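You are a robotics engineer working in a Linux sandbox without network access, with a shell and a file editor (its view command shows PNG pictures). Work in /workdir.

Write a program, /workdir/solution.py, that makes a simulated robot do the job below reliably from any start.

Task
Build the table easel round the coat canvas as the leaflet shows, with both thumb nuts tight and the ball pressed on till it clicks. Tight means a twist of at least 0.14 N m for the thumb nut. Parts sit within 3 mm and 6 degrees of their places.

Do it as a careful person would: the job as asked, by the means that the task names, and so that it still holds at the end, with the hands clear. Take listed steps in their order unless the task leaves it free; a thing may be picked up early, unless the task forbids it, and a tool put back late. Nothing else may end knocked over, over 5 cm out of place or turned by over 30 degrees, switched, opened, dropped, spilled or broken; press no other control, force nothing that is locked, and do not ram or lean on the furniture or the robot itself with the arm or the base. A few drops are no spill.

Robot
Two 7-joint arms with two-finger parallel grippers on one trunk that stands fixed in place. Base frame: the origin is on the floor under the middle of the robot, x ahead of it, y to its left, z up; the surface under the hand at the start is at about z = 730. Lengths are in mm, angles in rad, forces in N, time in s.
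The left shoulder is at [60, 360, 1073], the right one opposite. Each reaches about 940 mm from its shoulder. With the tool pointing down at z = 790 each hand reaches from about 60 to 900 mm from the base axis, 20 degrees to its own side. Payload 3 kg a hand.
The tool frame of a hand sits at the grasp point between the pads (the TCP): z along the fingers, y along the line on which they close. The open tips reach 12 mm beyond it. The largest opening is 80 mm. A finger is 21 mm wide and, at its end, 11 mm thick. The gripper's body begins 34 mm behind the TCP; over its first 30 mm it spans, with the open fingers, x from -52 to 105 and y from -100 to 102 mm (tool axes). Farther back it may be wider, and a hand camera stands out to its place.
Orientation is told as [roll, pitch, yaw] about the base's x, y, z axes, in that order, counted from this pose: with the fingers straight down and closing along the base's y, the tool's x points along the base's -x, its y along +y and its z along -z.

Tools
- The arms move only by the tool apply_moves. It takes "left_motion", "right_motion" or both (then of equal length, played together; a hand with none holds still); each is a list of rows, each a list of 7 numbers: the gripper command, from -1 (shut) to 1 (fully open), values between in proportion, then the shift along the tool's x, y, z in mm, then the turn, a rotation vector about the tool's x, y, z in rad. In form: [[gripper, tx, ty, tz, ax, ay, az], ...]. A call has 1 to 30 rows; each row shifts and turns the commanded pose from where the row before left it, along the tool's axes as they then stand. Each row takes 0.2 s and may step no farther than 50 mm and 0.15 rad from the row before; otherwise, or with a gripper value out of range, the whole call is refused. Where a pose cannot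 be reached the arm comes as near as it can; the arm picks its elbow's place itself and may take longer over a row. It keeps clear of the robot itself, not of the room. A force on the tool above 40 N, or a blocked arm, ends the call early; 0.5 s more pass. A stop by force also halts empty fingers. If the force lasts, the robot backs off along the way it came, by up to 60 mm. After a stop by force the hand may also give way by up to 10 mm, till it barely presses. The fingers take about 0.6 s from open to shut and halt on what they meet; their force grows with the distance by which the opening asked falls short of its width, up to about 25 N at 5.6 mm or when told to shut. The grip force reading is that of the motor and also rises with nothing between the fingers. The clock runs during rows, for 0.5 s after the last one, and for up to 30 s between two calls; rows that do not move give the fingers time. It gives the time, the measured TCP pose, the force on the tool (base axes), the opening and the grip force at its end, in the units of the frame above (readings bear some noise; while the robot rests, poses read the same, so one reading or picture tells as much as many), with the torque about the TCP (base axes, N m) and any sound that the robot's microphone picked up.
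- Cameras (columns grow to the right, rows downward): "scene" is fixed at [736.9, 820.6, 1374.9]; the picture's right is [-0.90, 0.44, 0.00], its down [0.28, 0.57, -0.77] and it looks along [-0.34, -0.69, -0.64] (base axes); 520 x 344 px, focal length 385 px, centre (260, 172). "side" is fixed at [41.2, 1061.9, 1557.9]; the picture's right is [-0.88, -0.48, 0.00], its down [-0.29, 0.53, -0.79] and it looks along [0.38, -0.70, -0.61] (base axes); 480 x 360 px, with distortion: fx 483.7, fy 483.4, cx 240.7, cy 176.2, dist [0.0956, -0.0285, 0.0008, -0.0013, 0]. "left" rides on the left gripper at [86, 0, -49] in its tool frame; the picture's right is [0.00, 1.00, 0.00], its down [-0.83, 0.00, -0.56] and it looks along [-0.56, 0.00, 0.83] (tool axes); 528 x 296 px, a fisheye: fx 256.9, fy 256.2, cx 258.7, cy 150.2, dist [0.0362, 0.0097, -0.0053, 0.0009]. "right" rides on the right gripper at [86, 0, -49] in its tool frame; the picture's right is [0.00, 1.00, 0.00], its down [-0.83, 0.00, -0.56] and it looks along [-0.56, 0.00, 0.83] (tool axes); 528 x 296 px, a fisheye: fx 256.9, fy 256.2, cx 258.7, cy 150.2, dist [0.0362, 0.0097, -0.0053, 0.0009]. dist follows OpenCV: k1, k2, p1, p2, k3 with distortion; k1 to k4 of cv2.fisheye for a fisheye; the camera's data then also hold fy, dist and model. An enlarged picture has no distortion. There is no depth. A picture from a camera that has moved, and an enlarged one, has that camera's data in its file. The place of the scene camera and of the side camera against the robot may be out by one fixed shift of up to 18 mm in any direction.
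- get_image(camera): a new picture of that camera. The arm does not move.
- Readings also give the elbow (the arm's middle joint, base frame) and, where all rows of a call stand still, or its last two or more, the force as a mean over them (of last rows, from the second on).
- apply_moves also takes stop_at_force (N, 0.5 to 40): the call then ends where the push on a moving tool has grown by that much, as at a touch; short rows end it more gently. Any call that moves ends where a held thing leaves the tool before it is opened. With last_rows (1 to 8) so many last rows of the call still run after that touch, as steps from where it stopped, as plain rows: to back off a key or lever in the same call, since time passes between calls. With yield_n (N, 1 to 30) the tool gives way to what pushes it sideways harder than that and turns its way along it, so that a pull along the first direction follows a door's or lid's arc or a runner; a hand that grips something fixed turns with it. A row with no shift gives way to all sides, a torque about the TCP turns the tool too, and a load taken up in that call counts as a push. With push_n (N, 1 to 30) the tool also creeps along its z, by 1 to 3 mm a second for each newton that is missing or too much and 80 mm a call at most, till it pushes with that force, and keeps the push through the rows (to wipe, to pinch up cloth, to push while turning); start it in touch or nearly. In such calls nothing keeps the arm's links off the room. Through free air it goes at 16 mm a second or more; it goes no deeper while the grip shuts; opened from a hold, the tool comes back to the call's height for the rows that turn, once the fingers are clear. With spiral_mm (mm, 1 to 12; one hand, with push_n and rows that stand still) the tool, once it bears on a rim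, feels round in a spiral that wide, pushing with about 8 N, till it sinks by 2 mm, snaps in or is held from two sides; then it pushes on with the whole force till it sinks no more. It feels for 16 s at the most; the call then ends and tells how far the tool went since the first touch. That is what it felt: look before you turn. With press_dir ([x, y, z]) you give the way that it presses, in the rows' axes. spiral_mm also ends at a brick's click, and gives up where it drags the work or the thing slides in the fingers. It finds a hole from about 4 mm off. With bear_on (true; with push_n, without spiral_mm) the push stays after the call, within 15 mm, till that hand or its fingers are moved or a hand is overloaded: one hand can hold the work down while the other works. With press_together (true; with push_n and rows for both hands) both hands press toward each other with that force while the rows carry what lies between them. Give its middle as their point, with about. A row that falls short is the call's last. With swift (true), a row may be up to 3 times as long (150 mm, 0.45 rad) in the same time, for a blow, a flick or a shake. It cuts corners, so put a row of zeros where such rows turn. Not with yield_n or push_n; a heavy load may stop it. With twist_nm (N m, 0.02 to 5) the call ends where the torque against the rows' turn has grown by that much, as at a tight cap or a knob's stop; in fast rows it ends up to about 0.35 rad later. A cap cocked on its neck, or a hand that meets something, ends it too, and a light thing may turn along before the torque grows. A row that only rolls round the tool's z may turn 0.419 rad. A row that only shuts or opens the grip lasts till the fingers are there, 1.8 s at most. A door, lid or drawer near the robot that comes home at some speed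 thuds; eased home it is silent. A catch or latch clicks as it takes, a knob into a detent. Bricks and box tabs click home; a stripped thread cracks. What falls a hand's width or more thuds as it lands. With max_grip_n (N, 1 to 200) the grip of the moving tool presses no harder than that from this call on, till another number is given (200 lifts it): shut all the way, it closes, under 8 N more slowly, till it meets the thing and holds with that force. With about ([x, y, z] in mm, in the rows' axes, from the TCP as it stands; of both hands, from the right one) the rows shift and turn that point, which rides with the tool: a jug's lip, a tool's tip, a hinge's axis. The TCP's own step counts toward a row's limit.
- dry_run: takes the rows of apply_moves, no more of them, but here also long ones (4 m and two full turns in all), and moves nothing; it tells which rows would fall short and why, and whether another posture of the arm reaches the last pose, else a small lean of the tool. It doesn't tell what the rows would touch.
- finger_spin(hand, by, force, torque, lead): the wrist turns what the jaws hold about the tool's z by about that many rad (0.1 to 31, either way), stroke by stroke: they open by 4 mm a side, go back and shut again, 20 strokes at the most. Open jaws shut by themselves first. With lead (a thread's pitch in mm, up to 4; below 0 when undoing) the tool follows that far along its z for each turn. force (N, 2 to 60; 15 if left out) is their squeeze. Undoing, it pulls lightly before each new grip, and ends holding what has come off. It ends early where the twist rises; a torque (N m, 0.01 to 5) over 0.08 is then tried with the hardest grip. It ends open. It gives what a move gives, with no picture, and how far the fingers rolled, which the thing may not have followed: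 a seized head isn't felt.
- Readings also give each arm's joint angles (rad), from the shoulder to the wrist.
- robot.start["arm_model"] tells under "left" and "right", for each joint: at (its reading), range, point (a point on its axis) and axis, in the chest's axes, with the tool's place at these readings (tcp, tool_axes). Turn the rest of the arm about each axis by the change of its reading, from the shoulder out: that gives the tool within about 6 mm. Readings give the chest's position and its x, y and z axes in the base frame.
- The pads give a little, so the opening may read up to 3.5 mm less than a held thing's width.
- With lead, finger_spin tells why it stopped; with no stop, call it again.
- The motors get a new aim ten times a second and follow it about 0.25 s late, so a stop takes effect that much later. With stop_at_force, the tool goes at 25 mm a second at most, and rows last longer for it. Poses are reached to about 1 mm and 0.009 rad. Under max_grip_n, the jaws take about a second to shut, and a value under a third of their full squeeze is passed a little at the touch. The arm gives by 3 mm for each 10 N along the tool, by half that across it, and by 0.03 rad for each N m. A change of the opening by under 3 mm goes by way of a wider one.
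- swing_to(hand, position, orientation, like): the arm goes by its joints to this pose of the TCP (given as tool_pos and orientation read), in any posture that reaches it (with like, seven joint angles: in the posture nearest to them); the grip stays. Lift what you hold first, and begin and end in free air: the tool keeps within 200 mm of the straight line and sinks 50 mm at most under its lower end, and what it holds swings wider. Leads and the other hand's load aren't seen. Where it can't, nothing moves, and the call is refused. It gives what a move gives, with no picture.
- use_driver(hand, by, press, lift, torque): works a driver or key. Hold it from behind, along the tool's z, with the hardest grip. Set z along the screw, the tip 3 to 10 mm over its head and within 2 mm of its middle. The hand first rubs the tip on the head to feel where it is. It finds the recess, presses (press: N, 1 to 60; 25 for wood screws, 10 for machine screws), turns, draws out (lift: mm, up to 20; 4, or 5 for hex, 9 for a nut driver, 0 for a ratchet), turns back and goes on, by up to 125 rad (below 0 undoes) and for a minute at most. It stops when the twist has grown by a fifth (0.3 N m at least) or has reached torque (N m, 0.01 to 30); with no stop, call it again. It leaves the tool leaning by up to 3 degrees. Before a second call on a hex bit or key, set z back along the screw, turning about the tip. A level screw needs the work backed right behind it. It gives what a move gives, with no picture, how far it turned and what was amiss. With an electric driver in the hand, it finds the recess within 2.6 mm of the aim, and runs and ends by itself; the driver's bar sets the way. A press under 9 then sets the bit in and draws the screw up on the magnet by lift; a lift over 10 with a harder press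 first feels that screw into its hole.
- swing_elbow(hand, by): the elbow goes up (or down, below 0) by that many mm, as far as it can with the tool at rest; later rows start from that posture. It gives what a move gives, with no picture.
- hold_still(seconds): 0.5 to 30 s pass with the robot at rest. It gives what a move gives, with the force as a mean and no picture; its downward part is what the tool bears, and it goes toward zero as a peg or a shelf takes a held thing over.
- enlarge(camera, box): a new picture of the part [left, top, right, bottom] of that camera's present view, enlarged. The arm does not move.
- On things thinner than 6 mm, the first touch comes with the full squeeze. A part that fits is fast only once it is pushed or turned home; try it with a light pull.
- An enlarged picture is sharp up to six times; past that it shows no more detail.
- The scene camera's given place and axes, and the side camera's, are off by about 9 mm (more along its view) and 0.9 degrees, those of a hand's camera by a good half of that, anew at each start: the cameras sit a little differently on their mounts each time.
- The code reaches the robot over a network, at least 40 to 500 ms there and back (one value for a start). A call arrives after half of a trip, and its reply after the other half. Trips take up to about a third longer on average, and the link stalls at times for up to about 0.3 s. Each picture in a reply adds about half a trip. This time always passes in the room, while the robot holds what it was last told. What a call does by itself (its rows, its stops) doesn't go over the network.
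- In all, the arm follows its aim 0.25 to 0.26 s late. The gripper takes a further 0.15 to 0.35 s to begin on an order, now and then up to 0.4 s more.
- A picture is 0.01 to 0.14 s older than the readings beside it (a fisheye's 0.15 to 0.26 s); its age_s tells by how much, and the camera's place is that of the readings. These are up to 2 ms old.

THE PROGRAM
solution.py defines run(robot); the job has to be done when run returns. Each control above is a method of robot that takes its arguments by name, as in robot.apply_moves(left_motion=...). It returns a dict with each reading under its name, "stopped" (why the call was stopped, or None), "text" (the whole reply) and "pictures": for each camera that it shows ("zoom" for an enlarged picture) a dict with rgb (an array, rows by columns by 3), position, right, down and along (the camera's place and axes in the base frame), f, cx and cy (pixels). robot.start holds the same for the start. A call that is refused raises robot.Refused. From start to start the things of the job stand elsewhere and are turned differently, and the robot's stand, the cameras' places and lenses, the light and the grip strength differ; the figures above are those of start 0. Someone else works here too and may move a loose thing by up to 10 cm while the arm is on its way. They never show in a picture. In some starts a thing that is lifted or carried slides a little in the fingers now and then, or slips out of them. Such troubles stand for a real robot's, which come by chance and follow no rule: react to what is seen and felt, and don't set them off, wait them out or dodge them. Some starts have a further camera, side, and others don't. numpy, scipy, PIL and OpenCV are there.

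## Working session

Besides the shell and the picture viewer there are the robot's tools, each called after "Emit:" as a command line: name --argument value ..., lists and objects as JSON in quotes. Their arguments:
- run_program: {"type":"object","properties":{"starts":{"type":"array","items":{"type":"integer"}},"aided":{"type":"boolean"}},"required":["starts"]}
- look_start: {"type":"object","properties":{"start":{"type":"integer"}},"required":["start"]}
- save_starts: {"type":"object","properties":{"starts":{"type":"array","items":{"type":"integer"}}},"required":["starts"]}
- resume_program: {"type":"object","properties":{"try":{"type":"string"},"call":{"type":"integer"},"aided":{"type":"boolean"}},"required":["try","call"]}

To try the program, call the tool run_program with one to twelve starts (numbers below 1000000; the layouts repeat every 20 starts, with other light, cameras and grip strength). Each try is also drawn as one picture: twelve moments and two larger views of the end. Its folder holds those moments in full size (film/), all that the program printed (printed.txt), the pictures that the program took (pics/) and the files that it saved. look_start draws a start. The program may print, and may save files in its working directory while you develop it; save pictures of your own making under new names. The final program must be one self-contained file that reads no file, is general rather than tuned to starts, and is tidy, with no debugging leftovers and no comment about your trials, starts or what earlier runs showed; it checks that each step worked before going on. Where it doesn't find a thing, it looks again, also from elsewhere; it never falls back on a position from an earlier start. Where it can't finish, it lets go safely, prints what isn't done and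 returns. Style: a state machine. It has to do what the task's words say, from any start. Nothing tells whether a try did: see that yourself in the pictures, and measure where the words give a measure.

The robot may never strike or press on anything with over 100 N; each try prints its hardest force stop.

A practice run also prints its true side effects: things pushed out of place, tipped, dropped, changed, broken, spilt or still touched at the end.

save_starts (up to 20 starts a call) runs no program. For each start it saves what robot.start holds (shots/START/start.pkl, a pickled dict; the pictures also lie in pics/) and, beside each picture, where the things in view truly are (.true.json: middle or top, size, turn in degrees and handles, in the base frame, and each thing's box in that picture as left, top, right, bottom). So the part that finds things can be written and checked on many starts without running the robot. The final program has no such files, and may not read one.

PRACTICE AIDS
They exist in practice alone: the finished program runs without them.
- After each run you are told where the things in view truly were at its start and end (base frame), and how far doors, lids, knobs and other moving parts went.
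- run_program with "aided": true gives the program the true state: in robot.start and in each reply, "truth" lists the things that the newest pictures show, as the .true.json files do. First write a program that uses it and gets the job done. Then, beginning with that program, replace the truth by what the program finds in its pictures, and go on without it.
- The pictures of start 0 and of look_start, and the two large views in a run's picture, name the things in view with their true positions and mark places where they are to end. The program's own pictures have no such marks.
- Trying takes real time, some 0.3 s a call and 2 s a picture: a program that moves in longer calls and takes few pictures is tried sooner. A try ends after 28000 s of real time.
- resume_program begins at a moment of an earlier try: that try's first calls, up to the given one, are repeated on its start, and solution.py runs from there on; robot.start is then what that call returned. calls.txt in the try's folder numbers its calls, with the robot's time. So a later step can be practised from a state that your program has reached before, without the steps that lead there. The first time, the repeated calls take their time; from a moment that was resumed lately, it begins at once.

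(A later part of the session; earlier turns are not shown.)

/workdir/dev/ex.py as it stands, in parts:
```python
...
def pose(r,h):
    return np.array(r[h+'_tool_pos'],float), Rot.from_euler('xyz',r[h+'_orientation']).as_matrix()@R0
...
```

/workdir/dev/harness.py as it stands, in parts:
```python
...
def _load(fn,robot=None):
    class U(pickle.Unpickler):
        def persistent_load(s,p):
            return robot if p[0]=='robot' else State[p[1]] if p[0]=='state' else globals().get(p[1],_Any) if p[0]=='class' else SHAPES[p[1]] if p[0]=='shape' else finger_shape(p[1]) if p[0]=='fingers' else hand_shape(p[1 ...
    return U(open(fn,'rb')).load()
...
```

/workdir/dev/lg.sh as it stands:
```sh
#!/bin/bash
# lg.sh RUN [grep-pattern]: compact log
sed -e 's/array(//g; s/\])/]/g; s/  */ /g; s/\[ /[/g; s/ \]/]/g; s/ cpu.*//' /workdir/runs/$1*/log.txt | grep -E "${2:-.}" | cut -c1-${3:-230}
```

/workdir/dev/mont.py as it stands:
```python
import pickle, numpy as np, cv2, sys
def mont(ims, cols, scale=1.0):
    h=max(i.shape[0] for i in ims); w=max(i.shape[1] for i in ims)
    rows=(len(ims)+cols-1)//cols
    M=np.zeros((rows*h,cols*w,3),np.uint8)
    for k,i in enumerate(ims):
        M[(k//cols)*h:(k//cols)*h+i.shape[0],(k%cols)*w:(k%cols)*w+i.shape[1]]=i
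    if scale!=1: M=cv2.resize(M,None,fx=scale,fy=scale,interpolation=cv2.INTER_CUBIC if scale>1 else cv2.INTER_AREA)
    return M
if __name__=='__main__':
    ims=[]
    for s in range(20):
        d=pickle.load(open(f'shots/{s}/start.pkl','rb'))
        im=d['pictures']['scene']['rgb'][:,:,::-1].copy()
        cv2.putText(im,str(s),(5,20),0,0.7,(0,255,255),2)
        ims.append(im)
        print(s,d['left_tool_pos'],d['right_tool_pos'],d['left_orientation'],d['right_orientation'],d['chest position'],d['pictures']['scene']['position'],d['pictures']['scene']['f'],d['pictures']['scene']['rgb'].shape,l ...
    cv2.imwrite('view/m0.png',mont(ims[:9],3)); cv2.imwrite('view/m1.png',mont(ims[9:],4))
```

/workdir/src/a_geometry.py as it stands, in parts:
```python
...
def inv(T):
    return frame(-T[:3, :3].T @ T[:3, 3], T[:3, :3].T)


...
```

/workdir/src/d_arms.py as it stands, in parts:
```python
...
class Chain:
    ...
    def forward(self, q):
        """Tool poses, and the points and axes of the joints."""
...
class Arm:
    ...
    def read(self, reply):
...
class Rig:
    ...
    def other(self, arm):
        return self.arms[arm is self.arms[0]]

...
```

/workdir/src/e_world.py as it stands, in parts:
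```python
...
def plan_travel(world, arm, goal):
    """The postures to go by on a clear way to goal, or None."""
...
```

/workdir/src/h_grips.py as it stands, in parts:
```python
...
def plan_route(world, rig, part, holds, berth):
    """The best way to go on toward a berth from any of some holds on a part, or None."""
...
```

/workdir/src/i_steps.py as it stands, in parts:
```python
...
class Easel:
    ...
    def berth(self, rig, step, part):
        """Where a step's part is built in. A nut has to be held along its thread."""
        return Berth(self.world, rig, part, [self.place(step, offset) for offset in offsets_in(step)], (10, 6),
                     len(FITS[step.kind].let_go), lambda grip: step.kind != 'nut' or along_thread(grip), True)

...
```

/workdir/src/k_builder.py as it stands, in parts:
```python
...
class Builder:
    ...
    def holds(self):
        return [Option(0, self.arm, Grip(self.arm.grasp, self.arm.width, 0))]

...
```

Emit:
run_program --starts '[0,1,2,3,5,10,12,15]'

```text
start 0: the program ran to its end; ended at 278 s after 165 calls; force stops 0; side effects: none; picture: runs/030_start0/film.png
truly, at the start (base frame, mm): easel upright middle [415.0, 417.0, 753.0], turned 104.0 degrees; brass peg middle [693.0, -191.0, 750.0], turned 138.0 degrees; easel upright middle [467.0, 417.0, 753.0], turned 104.0 degrees; brass peg middle [481.0, 159.0, 744.0], turned -157.0 degrees; easel ledge middle [559.0, 440.0, 746.0], turned 52.0 degrees; head rail middle [433.0, 218.0, 747.0], turned 82.0 degrees; easel mast middle [675.0, 416.0, 755.0], turned 148.0 degrees; coat canvas middle [670.0, -95.0, 813.0], turned -90.0 degrees; canvas clamp middle [385.0, -29.0, 746.0], turned -111.0 degrees; pencil drawer middle [576.0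, -210.0, 746.0], turned -30.0 degrees; blue water pot middle [474.0, -166.0, 753.0], turned 28.0 degrees; short red brush middle [593.0, -45.0, 751.0], turned -180.0 degrees; thumb nut middle [404.0, 110.0, 745.0], turned 21.0 degrees; thumb nut middle [382.0, -263.0, 737.0], turned 48.0 degrees; ball finial middle [795.0, -88.0, 742.0], turned 169.0 degrees; easel box middle [587.0, 180.0, 770.0], turned -90.0 degrees
truly, at the end (base frame, mm): easel upright middle [415.0, 417.0, 753.0], turned 104.0 degrees; brass peg middle [693.0, -191.0, 750.0], turned 138.0 degrees; easel upright middle [467.0, 417.0, 753.0], turned 104.0 degrees; brass peg middle [481.0, 159.0, 744.0], turned -157.0 degrees; easel ledge middle [559.0, 440.0, 746.0], turned 52.0 degrees; head rail middle [433.0, 218.0, 747.0], turned 82.0 degrees; easel mast middle [675.0, 416.0, 755.0], turned 148.0 degrees; coat canvas middle [670.0, -95.0, 813.0], turned -90.0 degrees; canvas clamp middle [385.0, -29.0, 746.0], turned -111.0 degrees; pencil drawer middle [576.0, -210.0, 746.0], turned -30.0 degrees; blue water pot middle [474.0, -166.0, 753.0], turned 28.0 degrees; short red brush middle [593.0, -45.0, 751.0], turned -180.0 degrees; thumb nut middle [404.0, 110.0, 745.0], turned 21.0 degrees; thumb nut middle [382.0, -263.0, 737.0], turned 48.0 degrees; ball finial middle [795.0, -88.0, 742.0], turned 169.0 degrees
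PICK: the left arm finds no clear way
PICK: the left arm finds no clear way
PICK: the left arm finds no clear way
PICK: the left arm finds no clear way
PICK: the left arm finds no clear way
PICK: the left arm finds no clear way
PICK: the left arm finds no clear way
PICK: the left arm finds no clear way
PICK: the left arm finds no clear way
PICK: the left arm finds no clear way
PICK: the left arm finds no clear way
PICK: the left arm finds no clear way
Not done: right upright, left upright, right peg, left peg, ledge, head rail, right thumb nut, left thumb nut, mast, canvas, clamp, ball, drawer, pot, brush

start 1: the program ran to its end; ended at 542 s after 294 calls; force stops 0; side effects: none; picture: runs/030_start1/film.png
truly, at the start (base frame, mm): easel upright middle [565.0, 217.0, 753.0], turned 109.0 degrees; brass peg middle [580.0, -75.0, 744.0], turned 44.0 degrees; easel upright middle [617.0, 217.0, 753.0], turned 109.0 degrees; brass peg middle [493.0, -176.0, 750.0], turned -5.0 degrees; easel ledge middle [687.0, 215.0, 746.0], turned -90.0 degrees; head rail middle [766.0, 253.0, 747.0], turned -99.0 degrees; easel mast middle [825.0, 216.0, 755.0], turned 159.0 degrees; coat canvas middle [820.0, -295.0, 813.0], turned -90.0 degrees; canvas clamp middle [635.0, -414.0, 738.0], turned -128.0 degrees; pencil drawer middle [613.0, -175.0, 749.0], turned -90.0 degrees; blue water pot middle [511.0, -38.0, 750.0], turned -121.0 degrees; short red brush middle [743.0, -245.0, 751.0], turned -180.0 degrees; thumb nut middle [775.0, -340.0, 745.0], turned -173.0 degrees; thumb nut middle [687.0, -410.0, 737.0], turned 179.0 degrees; ball finial middle [715.0, -141.0, 750.0], turned 2.0 degrees; easel box middle [738.0, -20.0, 770.0],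 turned -90.0 degrees
truly, at the end (base frame, mm): easel upright middle [565.0, 217.0, 753.0], turned 112.0 degrees; brass peg middle [580.0, -75.0, 744.0], turned 44.0 degrees; easel upright middle [617.0, 217.0, 753.0], turned 112.0 degrees; brass peg middle [493.0, -176.0, 750.0], turned -5.0 degrees; easel ledge middle [687.0, 215.0, 746.0], turned -90.0 degrees; head rail middle [766.0, 253.0, 747.0], turned -99.0 degrees; easel mast middle [825.0, 216.0, 755.0], turned 162.0 degrees; coat canvas middle [820.0, -295.0, 813.0], turned -90.0 degrees; canvas clamp middle [635.0, -414.0, 738.0], turned -128.0 degrees; pencil drawer middle [713.0, -20.0, 757.0], turned -90.0 degrees; blue water pot middle [687.0, -82.0, 790.0], turned 48.0 degrees; short red brush middle [743.0, -245.0, 751.0], turned -180.0 degrees; thumb nut middle [775.0, -340.0, 745.0], turned -173.0 degrees; thumb nut middle [687.0, -410.0, 737.0], turned 179.0 degrees; ball finial middle [715.0, -141.0, 750.0], turned 2.0 degrees
FIND: the brush cannot be gripped where it lies
FIND: the brush cannot be gripped where it lies
FIND: the brush cannot be gripped where it lies
FIND: the brush cannot be gripped where it lies
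FIND: the brush cannot be gripped where it lies
FIND: the brush cannot be gripped where it lies
FIND: the brush cannot be gripped where it lies
FIND: the brush cannot be gripped where it lies
FIND: the brush cannot be gripped where it lies
FIND: the brush cannot be gripped where it lies
FIND: the brush cannot be gripped where it lies
FIND: the brush cannot be gripped where it lies
Not done: brush

start 2: the program ran to its end; ended at 499 s after 287 calls; force stops 0; side effects: none; picture: runs/030_start2/film.png
truly, at the start (base frame, mm): easel upright middle [515.0, 217.0, 753.0], turned 106.0 degrees; brass peg middle [516.0, -238.0, 745.0], turned -150.0 degrees; easel upright middle [567.0, 217.0, 753.0], turned 106.0 degrees; brass peg middle [515.0, -362.0, 744.0], turned 1.0 degrees; easel ledge middle [637.0, 215.0, 746.0], turned -90.0 degrees; head rail middle [712.0, 173.0, 747.0], turned 97.0 degrees; easel mast middle [775.0, 216.0, 755.0], turned 154.0 degrees; coat canvas middle [770.0, -295.0, 813.0], turned -90.0 degrees; canvas clamp middle [719.0, -401.0, 738.0], turned 99.0 degrees; pencil drawer middle [536.0, -10.0, 749.0], turned 169.0 degrees; blue water pot middle [455.0, -322.0, 749.0], turned 16.0 degrees; short red brush middle [693.0, -245.0, 751.0], turned -180.0 degrees; thumb nut middle [611.0, -438.0, 737.0], turned -18.0 degrees; thumb nut middle [820.0, -300.0, 740.0], turned -17.0 degrees; ball finial middle [653.0, -361.0, 750.0], turned -20.0 degrees; easel box middle [688.0, -20.0, 770.0], turned -90.0 degrees
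truly, at the end (base frame, mm): easel upright middle [728.0, 30.0, 861.0], turned -90.0 degrees; brass peg middle [516.0, -238.0, 745.0], turned -150.0 degrees; easel upright middle [728.0, -70.0, 861.0], turned -90.0 degrees; brass peg middle [515.0, -362.0, 744.0], turned 1.0 degrees; easel ledge middle [638.0, 215.0, 746.0], turned -90.0 degrees; head rail middle [739.0, -20.0, 924.0], turned 90.0 degrees; easel mast middle [775.0, 217.0, 755.0], turned -174.0 degrees; coat canvas middle [770.0, -295.0, 813.0], turned -90.0 degrees; canvas clamp middle [719.0, -401.0, 738.0], turned 99.0 degrees; pencil drawer middle [536.0, -10.0, 749.0], turned 169.0 degrees; blue water pot middle [455.0, -322.0, 749.0], turned 16.0 degrees; short red brush middle [693.0, -245.0, 751.0], turned -180.0 degrees; thumb nut middle [611.0, -438.0, 737.0], turned -18.0 degrees; thumb nut middle [820.0, -300.0, 740.0], turned -17.0 degrees; ball finial middle [653.0, -361.0, 750.0], turned -20.0 degrees
PUSH: the left arm did not get there: it fell short
CARRY: swing_to was refused: it found no way there; nothing moved
CARRY: swing_to was refused: it found no way there; nothing moved
CARRY: swing_to was refused: it found no way there; nothing moved
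CARRY: swing_to was refused: it found no way there; nothing moved
CARRY: swing_to was refused: it found no way there; nothing moved
CARRY: swing_to was refused: it found no way there; nothing moved
CARRY: swing_to was refused: it found no way there; nothing moved
CARRY: swing_to was refused: it found no way there; nothing moved
CARRY: swing_to was refused: it found no way there; nothing moved
CARRY: swing_to was refused: it found no way there; nothing moved
CARRY: swing_to was refused: it found no way there; nothing moved
CARRY: swing_to was refused: it found no way there; nothing moved
Not done: mast, ball

start 3: the program ran to its end; ended at 609 s after 288 calls; force stops 0; side effects: none; picture: runs/030_start3/film.png
truly, at the start (base frame, mm): easel upright middle [465.0, 367.0, 753.0], turned 109.0 degrees; brass peg middle [807.0, -103.0, 750.0], turned -29.0 degrees; easel upright middle [517.0, 367.0, 753.0], turned 109.0 degrees; brass peg middle [400.0, -22.0, 750.0], turned -147.0 degrees; easel ledge middle [587.0, 365.0, 746.0], turned -90.0 degrees; head rail middle [665.0, 365.0, 747.0], turned -90.0 degrees; easel mast middle [725.0, 366.0, 755.0], turned 162.0 degrees; coat canvas middle [720.0, -145.0, 813.0], turned -90.0 degrees; canvas clamp middle [786.0, -188.0, 742.0], turned 123.0 degrees; pencil drawer middle [445.0, 197.0, 749.0], turned -1.0 degrees; blue water pot middle [452.0, -241.0, 745.0], turned -53.0 degrees; short red brush middle [643.0, -95.0, 751.0], turned -180.0 degrees; thumb nut middle [543.0, 2.0, 745.0], turned 171.0 degrees; thumb nut middle [641.0, -233.0, 741.0], turned 179.0 degrees; ball finial middle [477.0, 31.0, 750.0], turned 151.0 degrees; easel box middle [638.0, 130.0, 770.0], turned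 -90.0 degrees
truly, at the end (base frame, mm): easel upright middle [676.0, 180.0, 861.0], turned -90.0 degrees; brass peg middle [807.0, -103.0, 750.0], turned -29.0 degrees; easel upright middle [676.0, 80.0, 861.0], turned -90.0 degrees; brass peg middle [400.0, -22.0, 750.0], turned -147.0 degrees; easel ledge middle [588.0, 365.0, 746.0], turned -90.0 degrees; head rail middle [665.0, 365.0, 747.0], turned -90.0 degrees; easel mast middle [725.0, 366.0, 755.0], turned 162.0 degrees; coat canvas middle [720.0, -145.0, 813.0], turned -90.0 degrees; canvas clamp middle [786.0, -188.0, 742.0], turned 123.0 degrees; pencil drawer middle [445.0, 197.0, 749.0], turned -1.0 degrees; blue water pot middle [452.0, -241.0, 745.0], turned -53.0 degrees; short red brush middle [643.0, -95.0, 751.0], turned -180.0 degrees; thumb nut middle [543.0, 2.0, 745.0], turned 171.0 degrees; thumb nut middle [641.0, -233.0, 741.0], turned 179.0 degrees; ball finial middle [477.0, 31.0, 750.0], turned 151.0 degrees
FIND: the right peg cannot be gripped where it lies
FIND: the right peg cannot be gripped where it lies
FIND: the right peg cannot be gripped where it lies
FIND: the right peg cannot be gripped where it lies
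FIND: the right peg cannot be gripped where it lies
FIND: the right peg cannot be gripped where it lies
FIND: the right peg cannot be gripped where it lies
FIND: the right peg cannot be gripped where it lies
FIND: the right peg cannot be gripped where it lies
FIND: the right peg cannot be gripped where it lies
FIND: the right peg cannot be gripped where it lies
FIND: the right peg cannot be gripped where it lies
Not done: right peg, left peg, ledge, head rail, right thumb nut, left thumb nut, mast, canvas, clamp, ball, drawer, pot, brush

start 5: the program ran to its end; ended at 335 s after 197 calls; force stops 0; side effects: ea rail is still touched; picture: runs/030_start5/film.png
truly, at the start (base frame, mm): easel upright middle [415.0, 417.0, 753.0], turned 106.0 degrees; brass peg middle [636.0, -98.0, 744.0], turned -138.0 degrees; easel upright middle [467.0, 417.0, 753.0], turned 106.0 degrees; brass peg middle [444.0, -94.0, 744.0], turned 7.0 degrees; easel ledge middle [571.0, 411.0, 746.0], turned -70.0 degrees; head rail middle [756.0, 455.0, 743.0], turned -115.0 degrees; easel mast middle [675.0, 416.0, 755.0], turned 152.0 degrees; coat canvas middle [670.0, -95.0, 813.0], turned -90.0 degrees; canvas clamp middle [459.0, 28.0, 746.0], turned 73.0 degrees; pencil drawer middle [437.0, 201.0, 749.0], turned -29.0 degrees; blue water pot middle [389.0, 24.0, 753.0], turned 165.0 degrees; short red brush middle [593.0, -45.0, 751.0], turned -180.0 degrees; thumb nut middle [722.0, -138.0, 741.0], turned -87.0 degrees; thumb nut middle [475.0, -229.0, 737.0], turned 13.0 degrees; ball finial middle [501.0, -154.0, 750.0], turned 77.0 degrees; easel box middle [587.0, 180.0, 770.0], turned -90.0 degrees
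truly, at the end (base frame, mm): easel upright middle [628.0, 230.0, 861.0], turned -90.0 degrees; brass peg middle [638.0, -96.0, 745.0], turned -138.0 degrees; easel upright middle [628.0, 131.0, 861.0], turned -90.0 degrees; brass peg middle [447.0, -93.0, 745.0], turned 7.0 degrees; easel ledge middle [571.0, 411.0, 746.0], turned -70.0 degrees; head rail middle [756.0, 455.0, 803.0], turned -114.0 degrees; easel mast middle [675.0, 416.0, 755.0], turned 154.0 degrees; coat canvas middle [670.0, -95.0, 813.0], turned -90.0 degrees; canvas clamp middle [459.0, 28.0, 746.0], turned 73.0 degrees; pencil drawer middle [437.0, 201.0, 749.0], turned -29.0 degrees; blue water pot middle [389.0, 24.0, 753.0], turned 165.0 degrees; short red brush middle [593.0, -45.0, 751.0], turned -180.0 degrees; thumb nut middle [722.0, -138.0, 741.0], turned -87.0 degrees; thumb nut middle [475.0, -229.0, 737.0], turned 13.0 degrees; ball finial middle [501.0, -154.0, 750.0], turned 77.0 degrees; easel leaflet middle [860.0, 202.0, 863.0], turned -85.0 degrees
PUT_DOWN: the left arm finds no clear way
PUT_DOWN: the left arm finds no clear way
PUT_DOWN: the left arm finds no clear way
PUT_DOWN: the left arm finds no clear way
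PUT_DOWN: the left arm finds no clear way
PUT_DOWN: the left arm finds no clear way
PUT_DOWN: the left arm finds no clear way
PUT_DOWN: the left arm finds no clear way
PUT_DOWN: the left arm finds no clear way
PUT_DOWN: the left arm finds no clear way
PUT_DOWN: the left arm finds no clear way
PUT_DOWN: the left arm finds no clear way
Not done: head rail, right thumb nut, left thumb nut

start 10: the program ran to its end; ended at 507 s after 279 calls; force stops 0; side effects: none; picture: runs/030_start10/film.png
truly, at the start (base frame, mm): easel upright middle [515.0, 317.0, 753.0], turned 109.0 degrees; brass peg middle [458.0, -32.0, 750.0], turned 29.0 degrees; easel upright middle [567.0, 317.0, 753.0], turned 109.0 degrees; brass peg middle [808.0, -232.0, 744.0], turned -76.0 degrees; easel ledge middle [628.0, 372.0, 746.0], turned 87.0 degrees; head rail middle [705.0, 258.0, 747.0], turned 104.0 degrees; easel mast middle [775.0, 316.0, 755.0], turned 156.0 degrees; coat canvas middle [770.0, -195.0, 813.0], turned -90.0 degrees; canvas clamp middle [573.0, 156.0, 746.0], turned -176.0 degrees; pencil drawer middle [637.0, -313.0, 746.0], turned -34.0 degrees; blue water pot middle [513.0, 106.0, 753.0], turned -78.0 degrees; short red brush middle [693.0, -145.0, 751.0], turned -180.0 degrees; thumb nut middle [560.0, -157.0, 745.0], turned -132.0 degrees; thumb nut middle [528.0, -279.0, 739.0], turned 1.0 degrees; ball finial middle [483.0, -303.0, 742.0], turned 94.0 degrees; easel box middle [688.0, 80.0, 770.0], turned -90.0 degrees
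truly, at the end (base frame, mm): easel upright middle [726.0, 130.0, 861.0], turned -90.0 degrees; brass peg middle [458.0, -32.0, 750.0], turned 29.0 degrees; easel upright middle [726.0, 30.0, 861.0], turned -90.0 degrees; brass peg middle [807.0, -229.0, 745.0], turned -75.0 degrees; easel ledge middle [629.0, 372.0, 746.0], turned 87.0 degrees; head rail middle [705.0, 258.0, 747.0], turned 104.0 degrees; easel mast middle [775.0, 316.0, 755.0], turned 157.0 degrees; coat canvas middle [770.0, -195.0, 813.0], turned -90.0 degrees; canvas clamp middle [573.0, 156.0, 746.0], turned -176.0 degrees; pencil drawer middle [637.0, -313.0, 746.0], turned -34.0 degrees; blue water pot middle [513.0, 106.0, 753.0], turned -78.0 degrees; short red brush middle [693.0, -145.0, 751.0], turned -180.0 degrees; thumb nut middle [560.0, -157.0, 745.0], turned -131.0 degrees; thumb nut middle [528.0, -279.0, 739.0], turned 1.0 degrees; ball finial middle [483.0, -303.0, 742.0], turned 94.0 degrees
FIND: the right peg cannot be gripped where it lies
FIND: the right peg cannot be gripped where it lies
FIND: the right peg cannot be gripped where it lies
FIND: the right peg cannot be gripped where it lies
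FIND: the right peg cannot be gripped where it lies
FIND: the right peg cannot be gripped where it lies
FIND: the right peg cannot be gripped where it lies
FIND: the right peg cannot be gripped where it lies
FIND: the right peg cannot be gripped where it lies
FIND: the right peg cannot be gripped where it lies
FIND: the right peg cannot be gripped where it lies
FIND: the right peg cannot be gripped where it lies
Not done: right peg, left peg, ledge, head rail, right thumb nut, left thumb nut, mast, canvas, clamp, ball, drawer, pot, brush

start 12: the program ran to its end; ended at 164 s after 112 calls; force stops 0; side effects: ea upright1 is still touched; picture: runs/030_start12/film.png
truly, at the start (base frame, mm): easel upright middle [365.0, 267.0, 753.0], turned 112.0 degrees; brass peg middle [319.0, -346.0, 750.0], turned -164.0 degrees; easel upright middle [417.0, 267.0, 753.0], turned 112.0 degrees; brass peg middle [578.0, -224.0, 744.0], turned -173.0 degrees; easel ledge middle [487.0, 265.0, 746.0], turned -90.0 degrees; head rail middle [592.0, 288.0, 747.0], turned -91.0 degrees; easel mast middle [625.0, 266.0, 755.0], turned 161.0 degrees; coat canvas middle [620.0, -245.0, 813.0], turned -90.0 degrees; canvas clamp middle [685.0, -237.0, 742.0], turned -148.0 degrees; pencil drawer middle [467.0, -364.0, 746.0], turned 123.0 degrees; blue water pot middle [300.0, -268.0, 745.0], turned -55.0 degrees; short red brush middle [543.0, -195.0, 751.0], turned -180.0 degrees; thumb nut middle [408.0, 113.0, 745.0], turned -127.0 degrees; thumb nut middle [502.0, -136.0, 745.0], turned -98.0 degrees; ball finial middle [390.0, -27.0, 750.0], turned 68.0 degrees; easel box middle [538.0, 30.0, 770.0], turned -90.0 degrees
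truly, at the end (base frame, mm): easel upright middle [365.0, 267.0, 753.0], turned 178.0 degrees; brass peg middle [319.0, -346.0, 750.0], turned -164.0 degrees; easel upright middle [273.0, 297.0, 835.0], turned 107.0 degrees; brass peg middle [578.0, -224.0, 744.0], turned -173.0 degrees; easel ledge middle [487.0, 265.0, 746.0], turned -90.0 degrees; head rail middle [592.0, 288.0, 747.0], turned -91.0 degrees; easel mast middle [625.0, 266.0, 755.0], turned 160.0 degrees; coat canvas middle [620.0, -245.0, 813.0], turned -90.0 degrees; canvas clamp middle [685.0, -237.0, 742.0], turned -148.0 degrees; pencil drawer middle [467.0, -364.0, 746.0], turned 123.0 degrees; blue water pot middle [300.0, -268.0, 745.0], turned -55.0 degrees; short red brush middle [543.0, -195.0, 751.0], turned -180.0 degrees; thumb nut middle [408.0, 113.0, 745.0], turned -127.0 degrees; thumb nut middle [502.0, -136.0, 745.0], turned -98.0 degrees; ball finial middle [390.0, -27.0, 750.0], turned 68.0 degrees; easel work mat middle [490.0, 30.0, 744.0], turned -90.0 degrees
CARRY: swing_to was refused: it found no way there; nothing moved
CARRY: swing_to was refused: it found no way there; nothing moved
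CARRY: swing_to was refused: it found no way there; nothing moved
CARRY: swing_to was refused: it found no way there; nothing moved
CARRY: swing_to was refused: it found no way there; nothing moved
CARRY: swing_to was refused: it found no way there; nothing moved
CARRY: swing_to was refused: it found no way there; nothing moved
CARRY: swing_to was refused: it found no way there; nothing moved
CARRY: swing_to was refused: it found no way there; nothing moved
CARRY: swing_to was refused: it found no way there; nothing moved
CARRY: swing_to was refused: it found no way there; nothing moved
CARRY: swing_to was refused: it found no way there; nothing moved
Not done: right upright, left upright, right peg, left peg, ledge, head rail, mast, canvas, clamp

start 15: the program ran to its end; ended at 566 s after 326 calls; force stops 0; side effects: none; picture: runs/030_start15/film.png
truly, at the start (base frame, mm): easel upright middle [565.0, 367.0, 753.0], turned 109.0 degrees; brass peg middle [749.0, -228.0, 739.0], turned -125.0 degrees; easel upright middle [617.0, 367.0, 753.0], turned 109.0 degrees; brass peg middle [849.0, 41.0, 745.0], turned 29.0 degrees; easel ledge middle [686.0, 354.0, 746.0], turned 75.0 degrees; head rail middle [778.0, 456.0, 747.0], turned -1.0 degrees; easel mast middle [825.0, 366.0, 755.0], turned 156.0 degrees; coat canvas middle [820.0, -145.0, 813.0], turned -90.0 degrees; canvas clamp middle [799.0, -1.0, 750.0], turned -15.0 degrees; pencil drawer middle [547.0, 2.0, 749.0], turned -1.0 degrees; blue water pot middle [636.0, -232.0, 750.0], turned -41.0 degrees; short red brush middle [743.0, -95.0, 751.0], turned -180.0 degrees; thumb nut middle [525.0, -191.0, 745.0], turned -133.0 degrees; thumb nut middle [559.0, -277.0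, 737.0], turned 116.0 degrees; ball finial middle [689.0, -14.0, 750.0], turned -107.0 degrees; easel work mat middle [690.0, 130.0, 744.0], turned -90.0 degrees
truly, at the end (base frame, mm): easel upright middle [778.0, 180.0, 861.0], turned -90.0 degrees; brass peg middle [750.0, -228.0, 739.0], turned -124.0 degrees; easel upright middle [777.0, 81.0, 861.0], turned -90.0 degrees; brass peg middle [849.0, 41.0, 745.0], turned 29.0 degrees; easel ledge middle [686.0, 354.0, 746.0], turned 75.0 degrees; head rail middle [778.0, 456.0, 747.0], turned -1.0 degrees; easel mast middle [825.0, 366.0, 755.0], turned 157.0 degrees; coat canvas middle [820.0, -145.0, 813.0], turned -90.0 degrees; canvas clamp middle [799.0, -1.0, 750.0], turned -15.0 degrees; pencil drawer middle [547.0, 2.0, 749.0], turned -1.0 degrees; blue water pot middle [636.0, -232.0, 750.0], turned -41.0 degrees; short red brush middle [743.0, -95.0, 751.0], turned -180.0 degrees; thumb nut middle [525.0, -191.0, 745.0], turned -133.0 degrees; thumb nut middle [559.0, -277.0, 737.0], turned 116.0 degrees; ball finial middle [689.0, -14.0, 750.0], turned -107.0 degrees
FIND: the right peg cannot be gripped where it lies
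FIND: the right peg cannot be gripped where it lies
FIND: the right peg cannot be gripped where it lies
FIND: the right peg cannot be gripped where it lies
FIND: the right peg cannot be gripped where it lies
FIND: the right peg cannot be gripped where it lies
FIND: the right peg cannot be gripped where it lies
FIND: the right peg cannot be gripped where it lies
FIND: the right peg cannot be gripped where it lies
FIND: the right peg cannot be gripped where it lies
FIND: the right peg cannot be gripped where it lies
FIND: the right peg cannot be gripped where it lies
Not done: right peg, left peg, ledge, head rail, right thumb nut, left thumb nut, mast, canvas, clamp, ball, drawer, pot, brush
```

```bash
cd /workdir; for s in 1 2; do echo "--- $s"; dev/lg.sh 030_start$s/ . 210 | grep -v -E "NEXT_STEP|lay flat|released|heard \[\]| easel " | awk '/TROUBLE/{n++} n<3' | tail -n +2 | head -75; done
```

```text
--- 1
--- 2sed: can't read /workdir/runs/030_start1/*/log.txt: No such file or directory
sed: can't read /workdir/runs/030_start2/*/log.txt: No such file or directory
```

```bash
cd /workdir && cat > dev/lg.sh <<'EOF'
#!/bin/bash
# lg.sh RUN [grep-pattern] [width]: compact log
f=/workdir/runs/$1/log.txt; [ -f $f ] || f=$(ls /workdir/runs/$1*/log.txt)
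sed -e 's/array(//g; s/\])/]/g; s/np.float64//g; s/  */ /g; s/\[ /[/g; s/ \]/]/g; s/ cpu.*//; s/ [0-9]*s\]/]/; s/\b0\./\./g' $f | grep -E "${2:-.}" | cut -c1-${3:-230}
EOF
for s in 1 2; do echo "--- $s"; dev/lg.sh 030_start$s . 190 | grep -v -E "NEXT_STEP|lay flat|released|heard \[\]| easel |==.*(PICK|ALIGN|INSERT|CONFIRM|CARRY)" | awk '/TROUBLE/{n++} n<3' | tail -n +2 | head -75; done
```

```text
--- 1
[36] fixed [684.87 -20.43 735.15 . . .1] 1 12
[83] world [689.91 -20.83 737.29 -. . .15] [737.89 -20.25 737.53 . -. .1] [] [[-.4 , 2.87, 6.01, .3 , -.04, .22], [1.38, 3.55, -4.09, -.04, -.13, -.47]]
[83] == drawer FIND
[91] part [560.64 -176.15 737.17 .02 . .11] plan direct left .39 .41 grip [40. . 18.14 . 170. .] z [.17 . -.98] 72
[97] last look [.13 .67 -.74 .18 -.11 -.08] .83 286
[100] closed 55.4 56 [.2 -.18 .93 .06 .02 -.17] [1.1 -.7 .9]
[101] route direct .08 z [.17 . -.98] x [-.98 -. -.17] 66 0
[117] in hand [.27 -.17 -.69 .24 .78 .1] .82
[118] box [1.24 .63 -.07 . -. .22] .78 1367
[118] joint [-.02 .11 .22 -.01 -.17 -.06] supports [[., ., ., ., ., .]]
[120] fed 114.94 1 [. -.12 .03] aside [. . .] F [-.3 .8 -.2]
[121] fed 60.78 1 [. -.2 -.13] aside [. -.09 .02] F [-.4 -.4 -1.7]
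[124] in hand [-.08 . -.52 .07 -.04 .09] .77
[125] box [-.16 1.33 .02 -. -. .39] .76 532
[125] joint [-.18 . .14 .01 -.12 .05] supports [[., ., ., ., ., .]]
[125] confirm [-60.81 -.77 .12 -.08 -.17 .14]
[127] == drawer VERIFY
[131] box [-.76 -.22 .17 -. -. .36] .8 1355
[131] locate [-60.26 .08 -.99 -.12 .11 .06] .87 584
[131] == drawer PUSH
[132] reach left .57 [-27.97 . 18.69 177.27 . 31.26] [.34 . -.94]
[139] pushed False [-.19 -.2 2. -. .12 .03] [.6 .6 -1.2] False
[142] == drawer VERIFY
[147] REFUSED swing_to it found no way there; nothing moved
[158] box [.65 .57 -.28 .01 -. -.01] .88 1533
[158] locate [-.04 -.63 -.31 .14 .22 .16] .77 94
[158] == pot FIND
[166] part [509.1 -45.68 733.48 -.82 -17.28 13.09] plan direct left .33 .43 grip [. . 27.37 . 160. .] z [-.05 .03 -1.] 50.4
[173] last look [-.15 -.66 .95 -1.26 .41 -3.84] .83 220
[176] closed 34.3 34.4 [.73 -.05 .51 .22 -.09 -.12] [-.4 -.4 .]
[177] route direct .23 z [.24 -.24 -.94] x [-.67 .66 -.34] 44.4 0
[192] in hand [-1.26 1.09 .58 -.41 -.83 -.12] .76
[193] box [.89 -.23 .04 . . -.03] .81 1402
[193] joint [-.02 -.12 .03 .3 .19 .02] supports [[., ., ., ., ., .]]
[195] fed 3.77 1 [-.75 -.21 .] aside [. . .] F [.6 .4 -.4]
[196] caught 3.37 1 [-.69 -.05 .] aside [-.53 -.15 .] F [1. 1. -.2]
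[198] caught 1.07 2 [-.59 .25 .] aside [-.38 . .] F [.6 -. 1.8]
[201] in hand [-.06 .35 -.32 -.31 -.35 -.28] .8
[202] box [-.03 .13 .05 . -. -.11] .77 771
[202] joint [.01 -.15 -.03 .25 -.21 .08] supports [[., ., ., ., ., .]]
[202] confirm [-.49 .08 1.2 -.38 -.69 .49]
[204] == pot VERIFY
[208] box [.35 .08 .05 . -. -.04] .83 879
[208] locate [-.52 -.09 .7 .06 -.35 -.05] .81 574
[208] == brush FIND
[219] TROUBLE the brush cannot be gripped where it lies
[219] == brush RECOVER
[219] == brush FIND
[227] TROUBLE the brush cannot be gripped where it lies
[227] == brush RECOVER
[227] == brush FIND
--- 2
[36] fixed [634.06 -20.42 734.61 . . .1] 1 12
[84] world [639.56 -20.77 737.64 -. . .13] [687.63 -20.21 737.92 . -. .07] [] [[-.67, 6.1 , -1.34, .08, -.12, -.44], [2.43, 2.1 , 2.41, .31, -.03, -.02]]
[84] == right_upright FIND
[90] part [566.62 299.84 752.45 90.01 .13 .12] plan direct left .1 .33 grip [. -1. 85. -69.28 -69.28 -69.28] z [-. . -1.] 30
[94] last look [.1 .09 -.01 .04 -.12 -.06] .95 160
[97] closed 13.2 14 [.25 .29 .77 .06 .05 -.08] [-.5 .5 -.4]
[98] route direct .24 z [. -1. -.] x [.14 . .99] 24 0
[114] in hand [-.63 -.25 -.11 .07 .17 .02] .87
[115] box [.54 -.66 -.07 . -. -.03] .85 1891
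[115] joint [.13 .04 .18 .02 .06 -.03] supports [[., ., ., ., ., .]]
[117] fed 15.88 1 [-.47 -.45 .] aside [. . .] F [.55 -.1 -.33]
[118] fed 4.07 1 [-.44 .17 .] aside [-.33 -.32 .] F [.44 -1.8 1.17]
[119] caught -.2 1 [.07 -.02 .] aside [-.33 -.32 .] F [.51 .1 -.03]
[122] in hand [.04 -.18 .35 .22 -.02 -.18] .87
[123] box [.18 -.12 -.03 . -. .02] .87 906
[123] joint [.29 .01 .2 .04 .09 -.04] supports [[., ., ., ., ., .]]
[123] confirm [-.29 -.52 -.4 .04 .34 -.]
[125] == right_upright VERIFY
[129] box [-. -.05 -.06 . -. .02] .82 1454
[129] locate [-.11 .05 .08 .15 .49 -.35] .88 554
[129] == left_upright FIND
[139] part [514.75 299.65 752.34 90. .05 .04] plan direct left .16 .34 grip [. 2.64 85. 76.58 76.58 -64.26] z [-. .17 -.98] 30
[143] last look [-.32 .6 -.07 .24 .11 .01] .91 145
[146] closed 13.3 14 [.02 .01 .94 .13 .07 -.04] [-.4 .6 .4]
[147] route direct .18 z [-.02 -.98 -.17] x [-.14 .17 -.98] 24 0
[162] in hand [1.62 .19 -.47 -.09 -.25 -.14] .8
[163] box [.67 -.34 -.05 . -. -.04] .79 1650
[163] joint [-.48 .04 .4 -.02 -.09 .04] supports [[., ., ., ., ., .]]
[165] fed 16.47 1 [-.2 -.01 .] aside [. . .] F [-.38 .7 .55]
[166] fed 3.36 1 [-.21 -.1 .] aside [-.14 -.01 .] F [1.62 -.3 -.78]
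[167] caught -.21 1 [.1 -.19 .] aside [-.14 -.01 .] F [-.38 .3 .55]
[170] in hand [-5.92 -. 2.28 -.04 1.64 -.3] .84
[171] box [-.03 -.19 -.04 . . .06] .82 920
[171] joint [.61 -.02 -.2 -. -.11 .12] supports [[., ., ., ., ., .]]
[171] confirm [-.19 -.29 4.45 1.51 -. .04]
[173] == left_upright VERIFY
[177] box [.23 -.12 -.07 -. . -.01] .8 1022
[177] locate [-.32 .01 2.95 1.05 .35 -.4] .85 522
[177] == left_upright PUSH
[178] reach left .04 [. -. 178. 180. -. .] [-.14 -. -.99]
[185] pushed False [.93 -1.02 .01 -. -.21 .] [1.1 .8 3.1] False
[187] TROUBLE the left arm did not get there: it fell short
[187] == left_upright RECOVER
[187] == left_upright VERIFY
[198] box [.49 .2 -.09 . -. -.04] .73 1492
[198] locate [.3 -.07 .06 -. .14 .95] .86 688
[198] == head_rail FIND
[208] part [711.77 173.21 736.97 -.01 .02 6.66] plan direct left 1.1 1.11 grip [. . 18.87 116.4 116.4 -20.53] z [.04 -.34 -.94] 42
[212] last look [-.1 -.18 -.05 .1 .04 -.03] .93 172
[215] closed 25.1 26 [.59 .49 -.87 -.3 .03 -.04] [-.8 .4 -.2]
[216] route direct .01 z [-.13 -.34 -.93] x [-.06 .94 -.34] 36 0
[231] in hand [-.83 -.12 -.79 .22 -.48 -.18] .76
[232] box [.03 .23 .03 -. . .02] .76 1155
[232] joint [-.12 .05 -.04 .05 .3 .09] supports [[.02, -.04, .07, -.01, .85, .67], [.02, -.15, -.04, -.09, .45, 1.58]]
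[234] fed 26.19 1 [.09 -.66 .] aside [. . .] F [.02 .8 .61]
[236] fed 25.16 1 [.51 .49 .] aside [. . .] F [-.13 .8 -.42]
[237] fed 5.28 1 [.26 -.59 .] aside [. . .] F [.04 -.2 -.3]
[238] caught -.02 1 [.67 -.18 .] aside [. . .] F [-.67 .01 .4]
[241] in hand [.09 .35 -.18 -.06 -.41 -.17] .76
[242] box [.34 .13 .02 -. -. .03] .77 914
[242] joint [.03 .1 -.1 .01 .43 .03] supports [[.16, -.02, .07, .13, .84, 1.18], [.11, . , .12, .07, .8 , 1.59]]
[242] confirm [.28 .36 -.05 -.02 -.1 .51]
[244] == head_rail VERIFY
[248] box [.29 -.1 .02 . -. -.03] .79 996
[248] locate [.14 .11 -.01 .03 -.21 .1] .88 548
[248] == mast FIND
[256] part [774.46 167.28 755.02 -2.48 -120.39 -133.49] plan direct left .15 .29 grip [. 3.87 52. 83.74 83.74 -58.63] z [-.03 -.24 -.97] 26
[260] last look [.11 -1.28 .5 . .12 -.05] .78 69
[263] closed 9.3 10 [.72 .21 .18 -.11 -.12 .16] [.3 .4 .]
[264] route direct .14 z [-.05 -.94 -.34] x [-.15 .34 -.93] 20 0
[266] REFUSED swing_to it found no way there; nothing moved
[266] TROUBLE swing_to was refused: it found no way there; nothing moved
[266] == mast RECOVER
[266] route direct .14 z [-.05 -.94 -.34] x [-.15 .34 -.93] 20 0
[268] REFUSED swing_to it found no way there; nothing moved
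```

```bash
cd /workdir && grep -c REFUSED runs/030_start*/log.txt; cat > /tmp/t_ref.py <<'EOF'
exec(open('/workdir/dev/lib.py').read())
for run,pat in (('030_start12','upright_CARRY'),('030_start2','mast_CARRY')):
    for f in sorted(glob.glob(f'runs/{run}/ck/*{pat}*'))[:2]:
        b=_load(f); arm=b.arm; berth=b.easel.berth(b.rig,b.step,b.part)
        r=plan_route(b.world,b.rig,b.part,b.holds(),berth); arm.grasp=inv(berth.way[0])@r.option.tool
        goal=berth.way[-1]@arm.grasp
        way=plan_travel(b.world,arm,goal)
        print(f,arm.side,'other',b.rig.other(arm).pose[:3,3]); print('  now',arm.q,arm.pose[:3,3],arm.pose[:3,2])
        for q in way: T=arm.chain.forward(q)[0][0]; print('     ',q,T[:3,3],T[:3,2])
EOF
python3 /tmp/t_ref.py; grep swing_to runs/030_start12/replies.txt | tail -3 | cut -c1-560
```

```text
runs/030_start0/log.txt:0
runs/030_start1/log.txt:1
runs/030_start10/log.txt:0
runs/030_start12/log.txt:13
runs/030_start15/log.txt:0
runs/030_start2/log.txt:12
runs/030_start3/log.txt:0
runs/030_start5/log.txt:0
runs/030_start12/ck/0097_right_upright_CARRY.pkl right other [ 340.2  449.8 1150. ]
  now [1.01 0.76 0.07 1.75 0.87 0.26 1.82] [415.9 264.6 818.2] [ 0.    0.5  -0.87]
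      [ 1.29  0.52 -0.27  1.81  0.85  0.5   1.96] [415.92 264.54 948.75] [ 0.    0.5  -0.87]
      [ 0.3   0.36  0.07  2.07  1.39  0.99 -2.14] [580.59 -24.98 948.81] [-0.07  0.87 -0.5 ]
      [ 0.25  0.46  0.13  2.05  1.42  0.95 -2.23] [580.59 -24.98 898.81] [-0.07  0.87 -0.5 ]
runs/030_start12/ck/0099_right_upright_CARRY.pkl right other [ 340.3  449.6 1150. ]
  now [ 1.27  0.51 -0.25  1.81  0.83  0.49  1.97] [416.2 263.8 949.3] [ 0.    0.5  -0.87]
      [ 1.3   0.52 -0.28  1.81  0.86  0.5   1.95] [416.22 263.74 949.25] [ 0.    0.5  -0.87]
      [ 0.3   0.36  0.07  2.07  1.39  0.99 -2.14] [580.59 -24.98 949.31] [-0.07  0.87 -0.5 ]
      [ 0.25  0.46  0.13  2.05  1.42  0.95 -2.23] [580.59 -24.98 898.81] [-0.07  0.87 -0.5 ]
runs/030_start2/ck/0264_mast_CARRY.pkl left other [ 340.2 -449.9 1149.8]
  now [0.13 0.87 0.02 1.41 0.3  0.88 1.51] [776.2 220.1 823.2] [-0.02 -0.24 -0.97]
      [0.14 0.34 0.   1.81 0.29 1.   1.53] [687.87 237.37 999.2 ] [-0.02 -0.24 -0.97]
      [ 0.17  0.52  0.12  1.77  1.39  1.15 -2.04] [672.02  27.15 999.2 ] [-0.05 -0.94 -0.34]
      [ 0.17  0.79  0.19  1.35  1.27  1.12 -1.86] [751.08 -15.87 999.21] [-0.05 -0.94 -0.34]
runs/030_start2/ck/0266_mast_CARRY.pkl left other [ 340.2 -449.7 1149.8]
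  now [0.13 0.34 0.   1.81 0.29 1.01 1.53] [687.8 237.3 998.7] [-0.03 -0.24 -0.97]
      [0.13 0.09 0.   2.16 0.31 0.91 1.49] [599.47 254.58 999.2 ] [-0.03 -0.24 -0.97]
      [ 0.17  0.52  0.12  1.77  1.39  1.15 -2.04] [672.02  27.15 999.2 ] [-0.05 -0.94 -0.34]
      [ 0.17  0.79  0.19  1.35  1.27  1.12 -1.86] [751.08 -15.87 999.21] [-0.05 -0.94 -0.34]
91 swing_to {'hand': 'right', 'position': [417.14344720300676, 234.93112458078141, 809.2537239726358], 'orientation': [0.00011378810550199958, 0.5239218138324659, -1.5710897085194233], 'like': [0.9496380811899917, 0.7233071682669907, 0.12765974819445286, 1.8356445371219519, 0.9424197568825071, 0.22031492764996066, 1.7078434885426175]} clock: 143.9 | left_tool_pos: [340.1, 450.1, 1149.9] | left_orientation: [-0.004, 0.0, 0.001] | left_ft_force: [-0.2, 0.1, -0.4] | left_moment: [-0.03, 0.0, -0.04] | left_opening: 79.9 | left_grip_force: 0.0 | left_joint an
98 swing_to {'hand': 'right', 'position': [415.9185222222757, 264.54089130511375, 948.748442087009], 'orientation': [0.0020275208603786066, 0.5235272042577108, -1.568624348419782], 'like': [1.2857995356708105, 0.517914884069132, -0.266251977280171, 1.8099331406083587, 0.8477194609996155, 0.4967554277791726, 1.9609883105211163]} clock: 154.9 | left_tool_pos: [340.3, 449.6, 1150.0] | left_orientation: [-0.004, 0.0, 0.001] | left_ft_force: [-0.2, -0.4, -0.5] | left_moment: [0.01, 0.04, -0.01] | left_opening: 79.9 | left_grip_force: 0.2 | left_joint angles: 
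111 swing_to {'hand': 'right', 'position': [276.32902578185383, 293.2305112646435, 836.3358172639437], 'orientation': [1.3666797062847746, 0.40327893420244876, 0.7324119634989668], 'like': [0.9477561129619965, 0.8700636195053677, 0.05094178753324652, 1.6656466700334405, 1.5778946394216475, 1.2898321533316173, -0.5420165821603392]} clock: 164.3 | left_tool_pos: [340.3, 449.9, 1150.0] | left_orientation: [-0.004, 0.0, 0.001] | left_ft_force: [0.4, -0.3, 0.2] | left_moment: [-0.01, -0.01, -0.02] | left_opening: 79.9 | left_grip_force: 0.0 | left_joint angle
```

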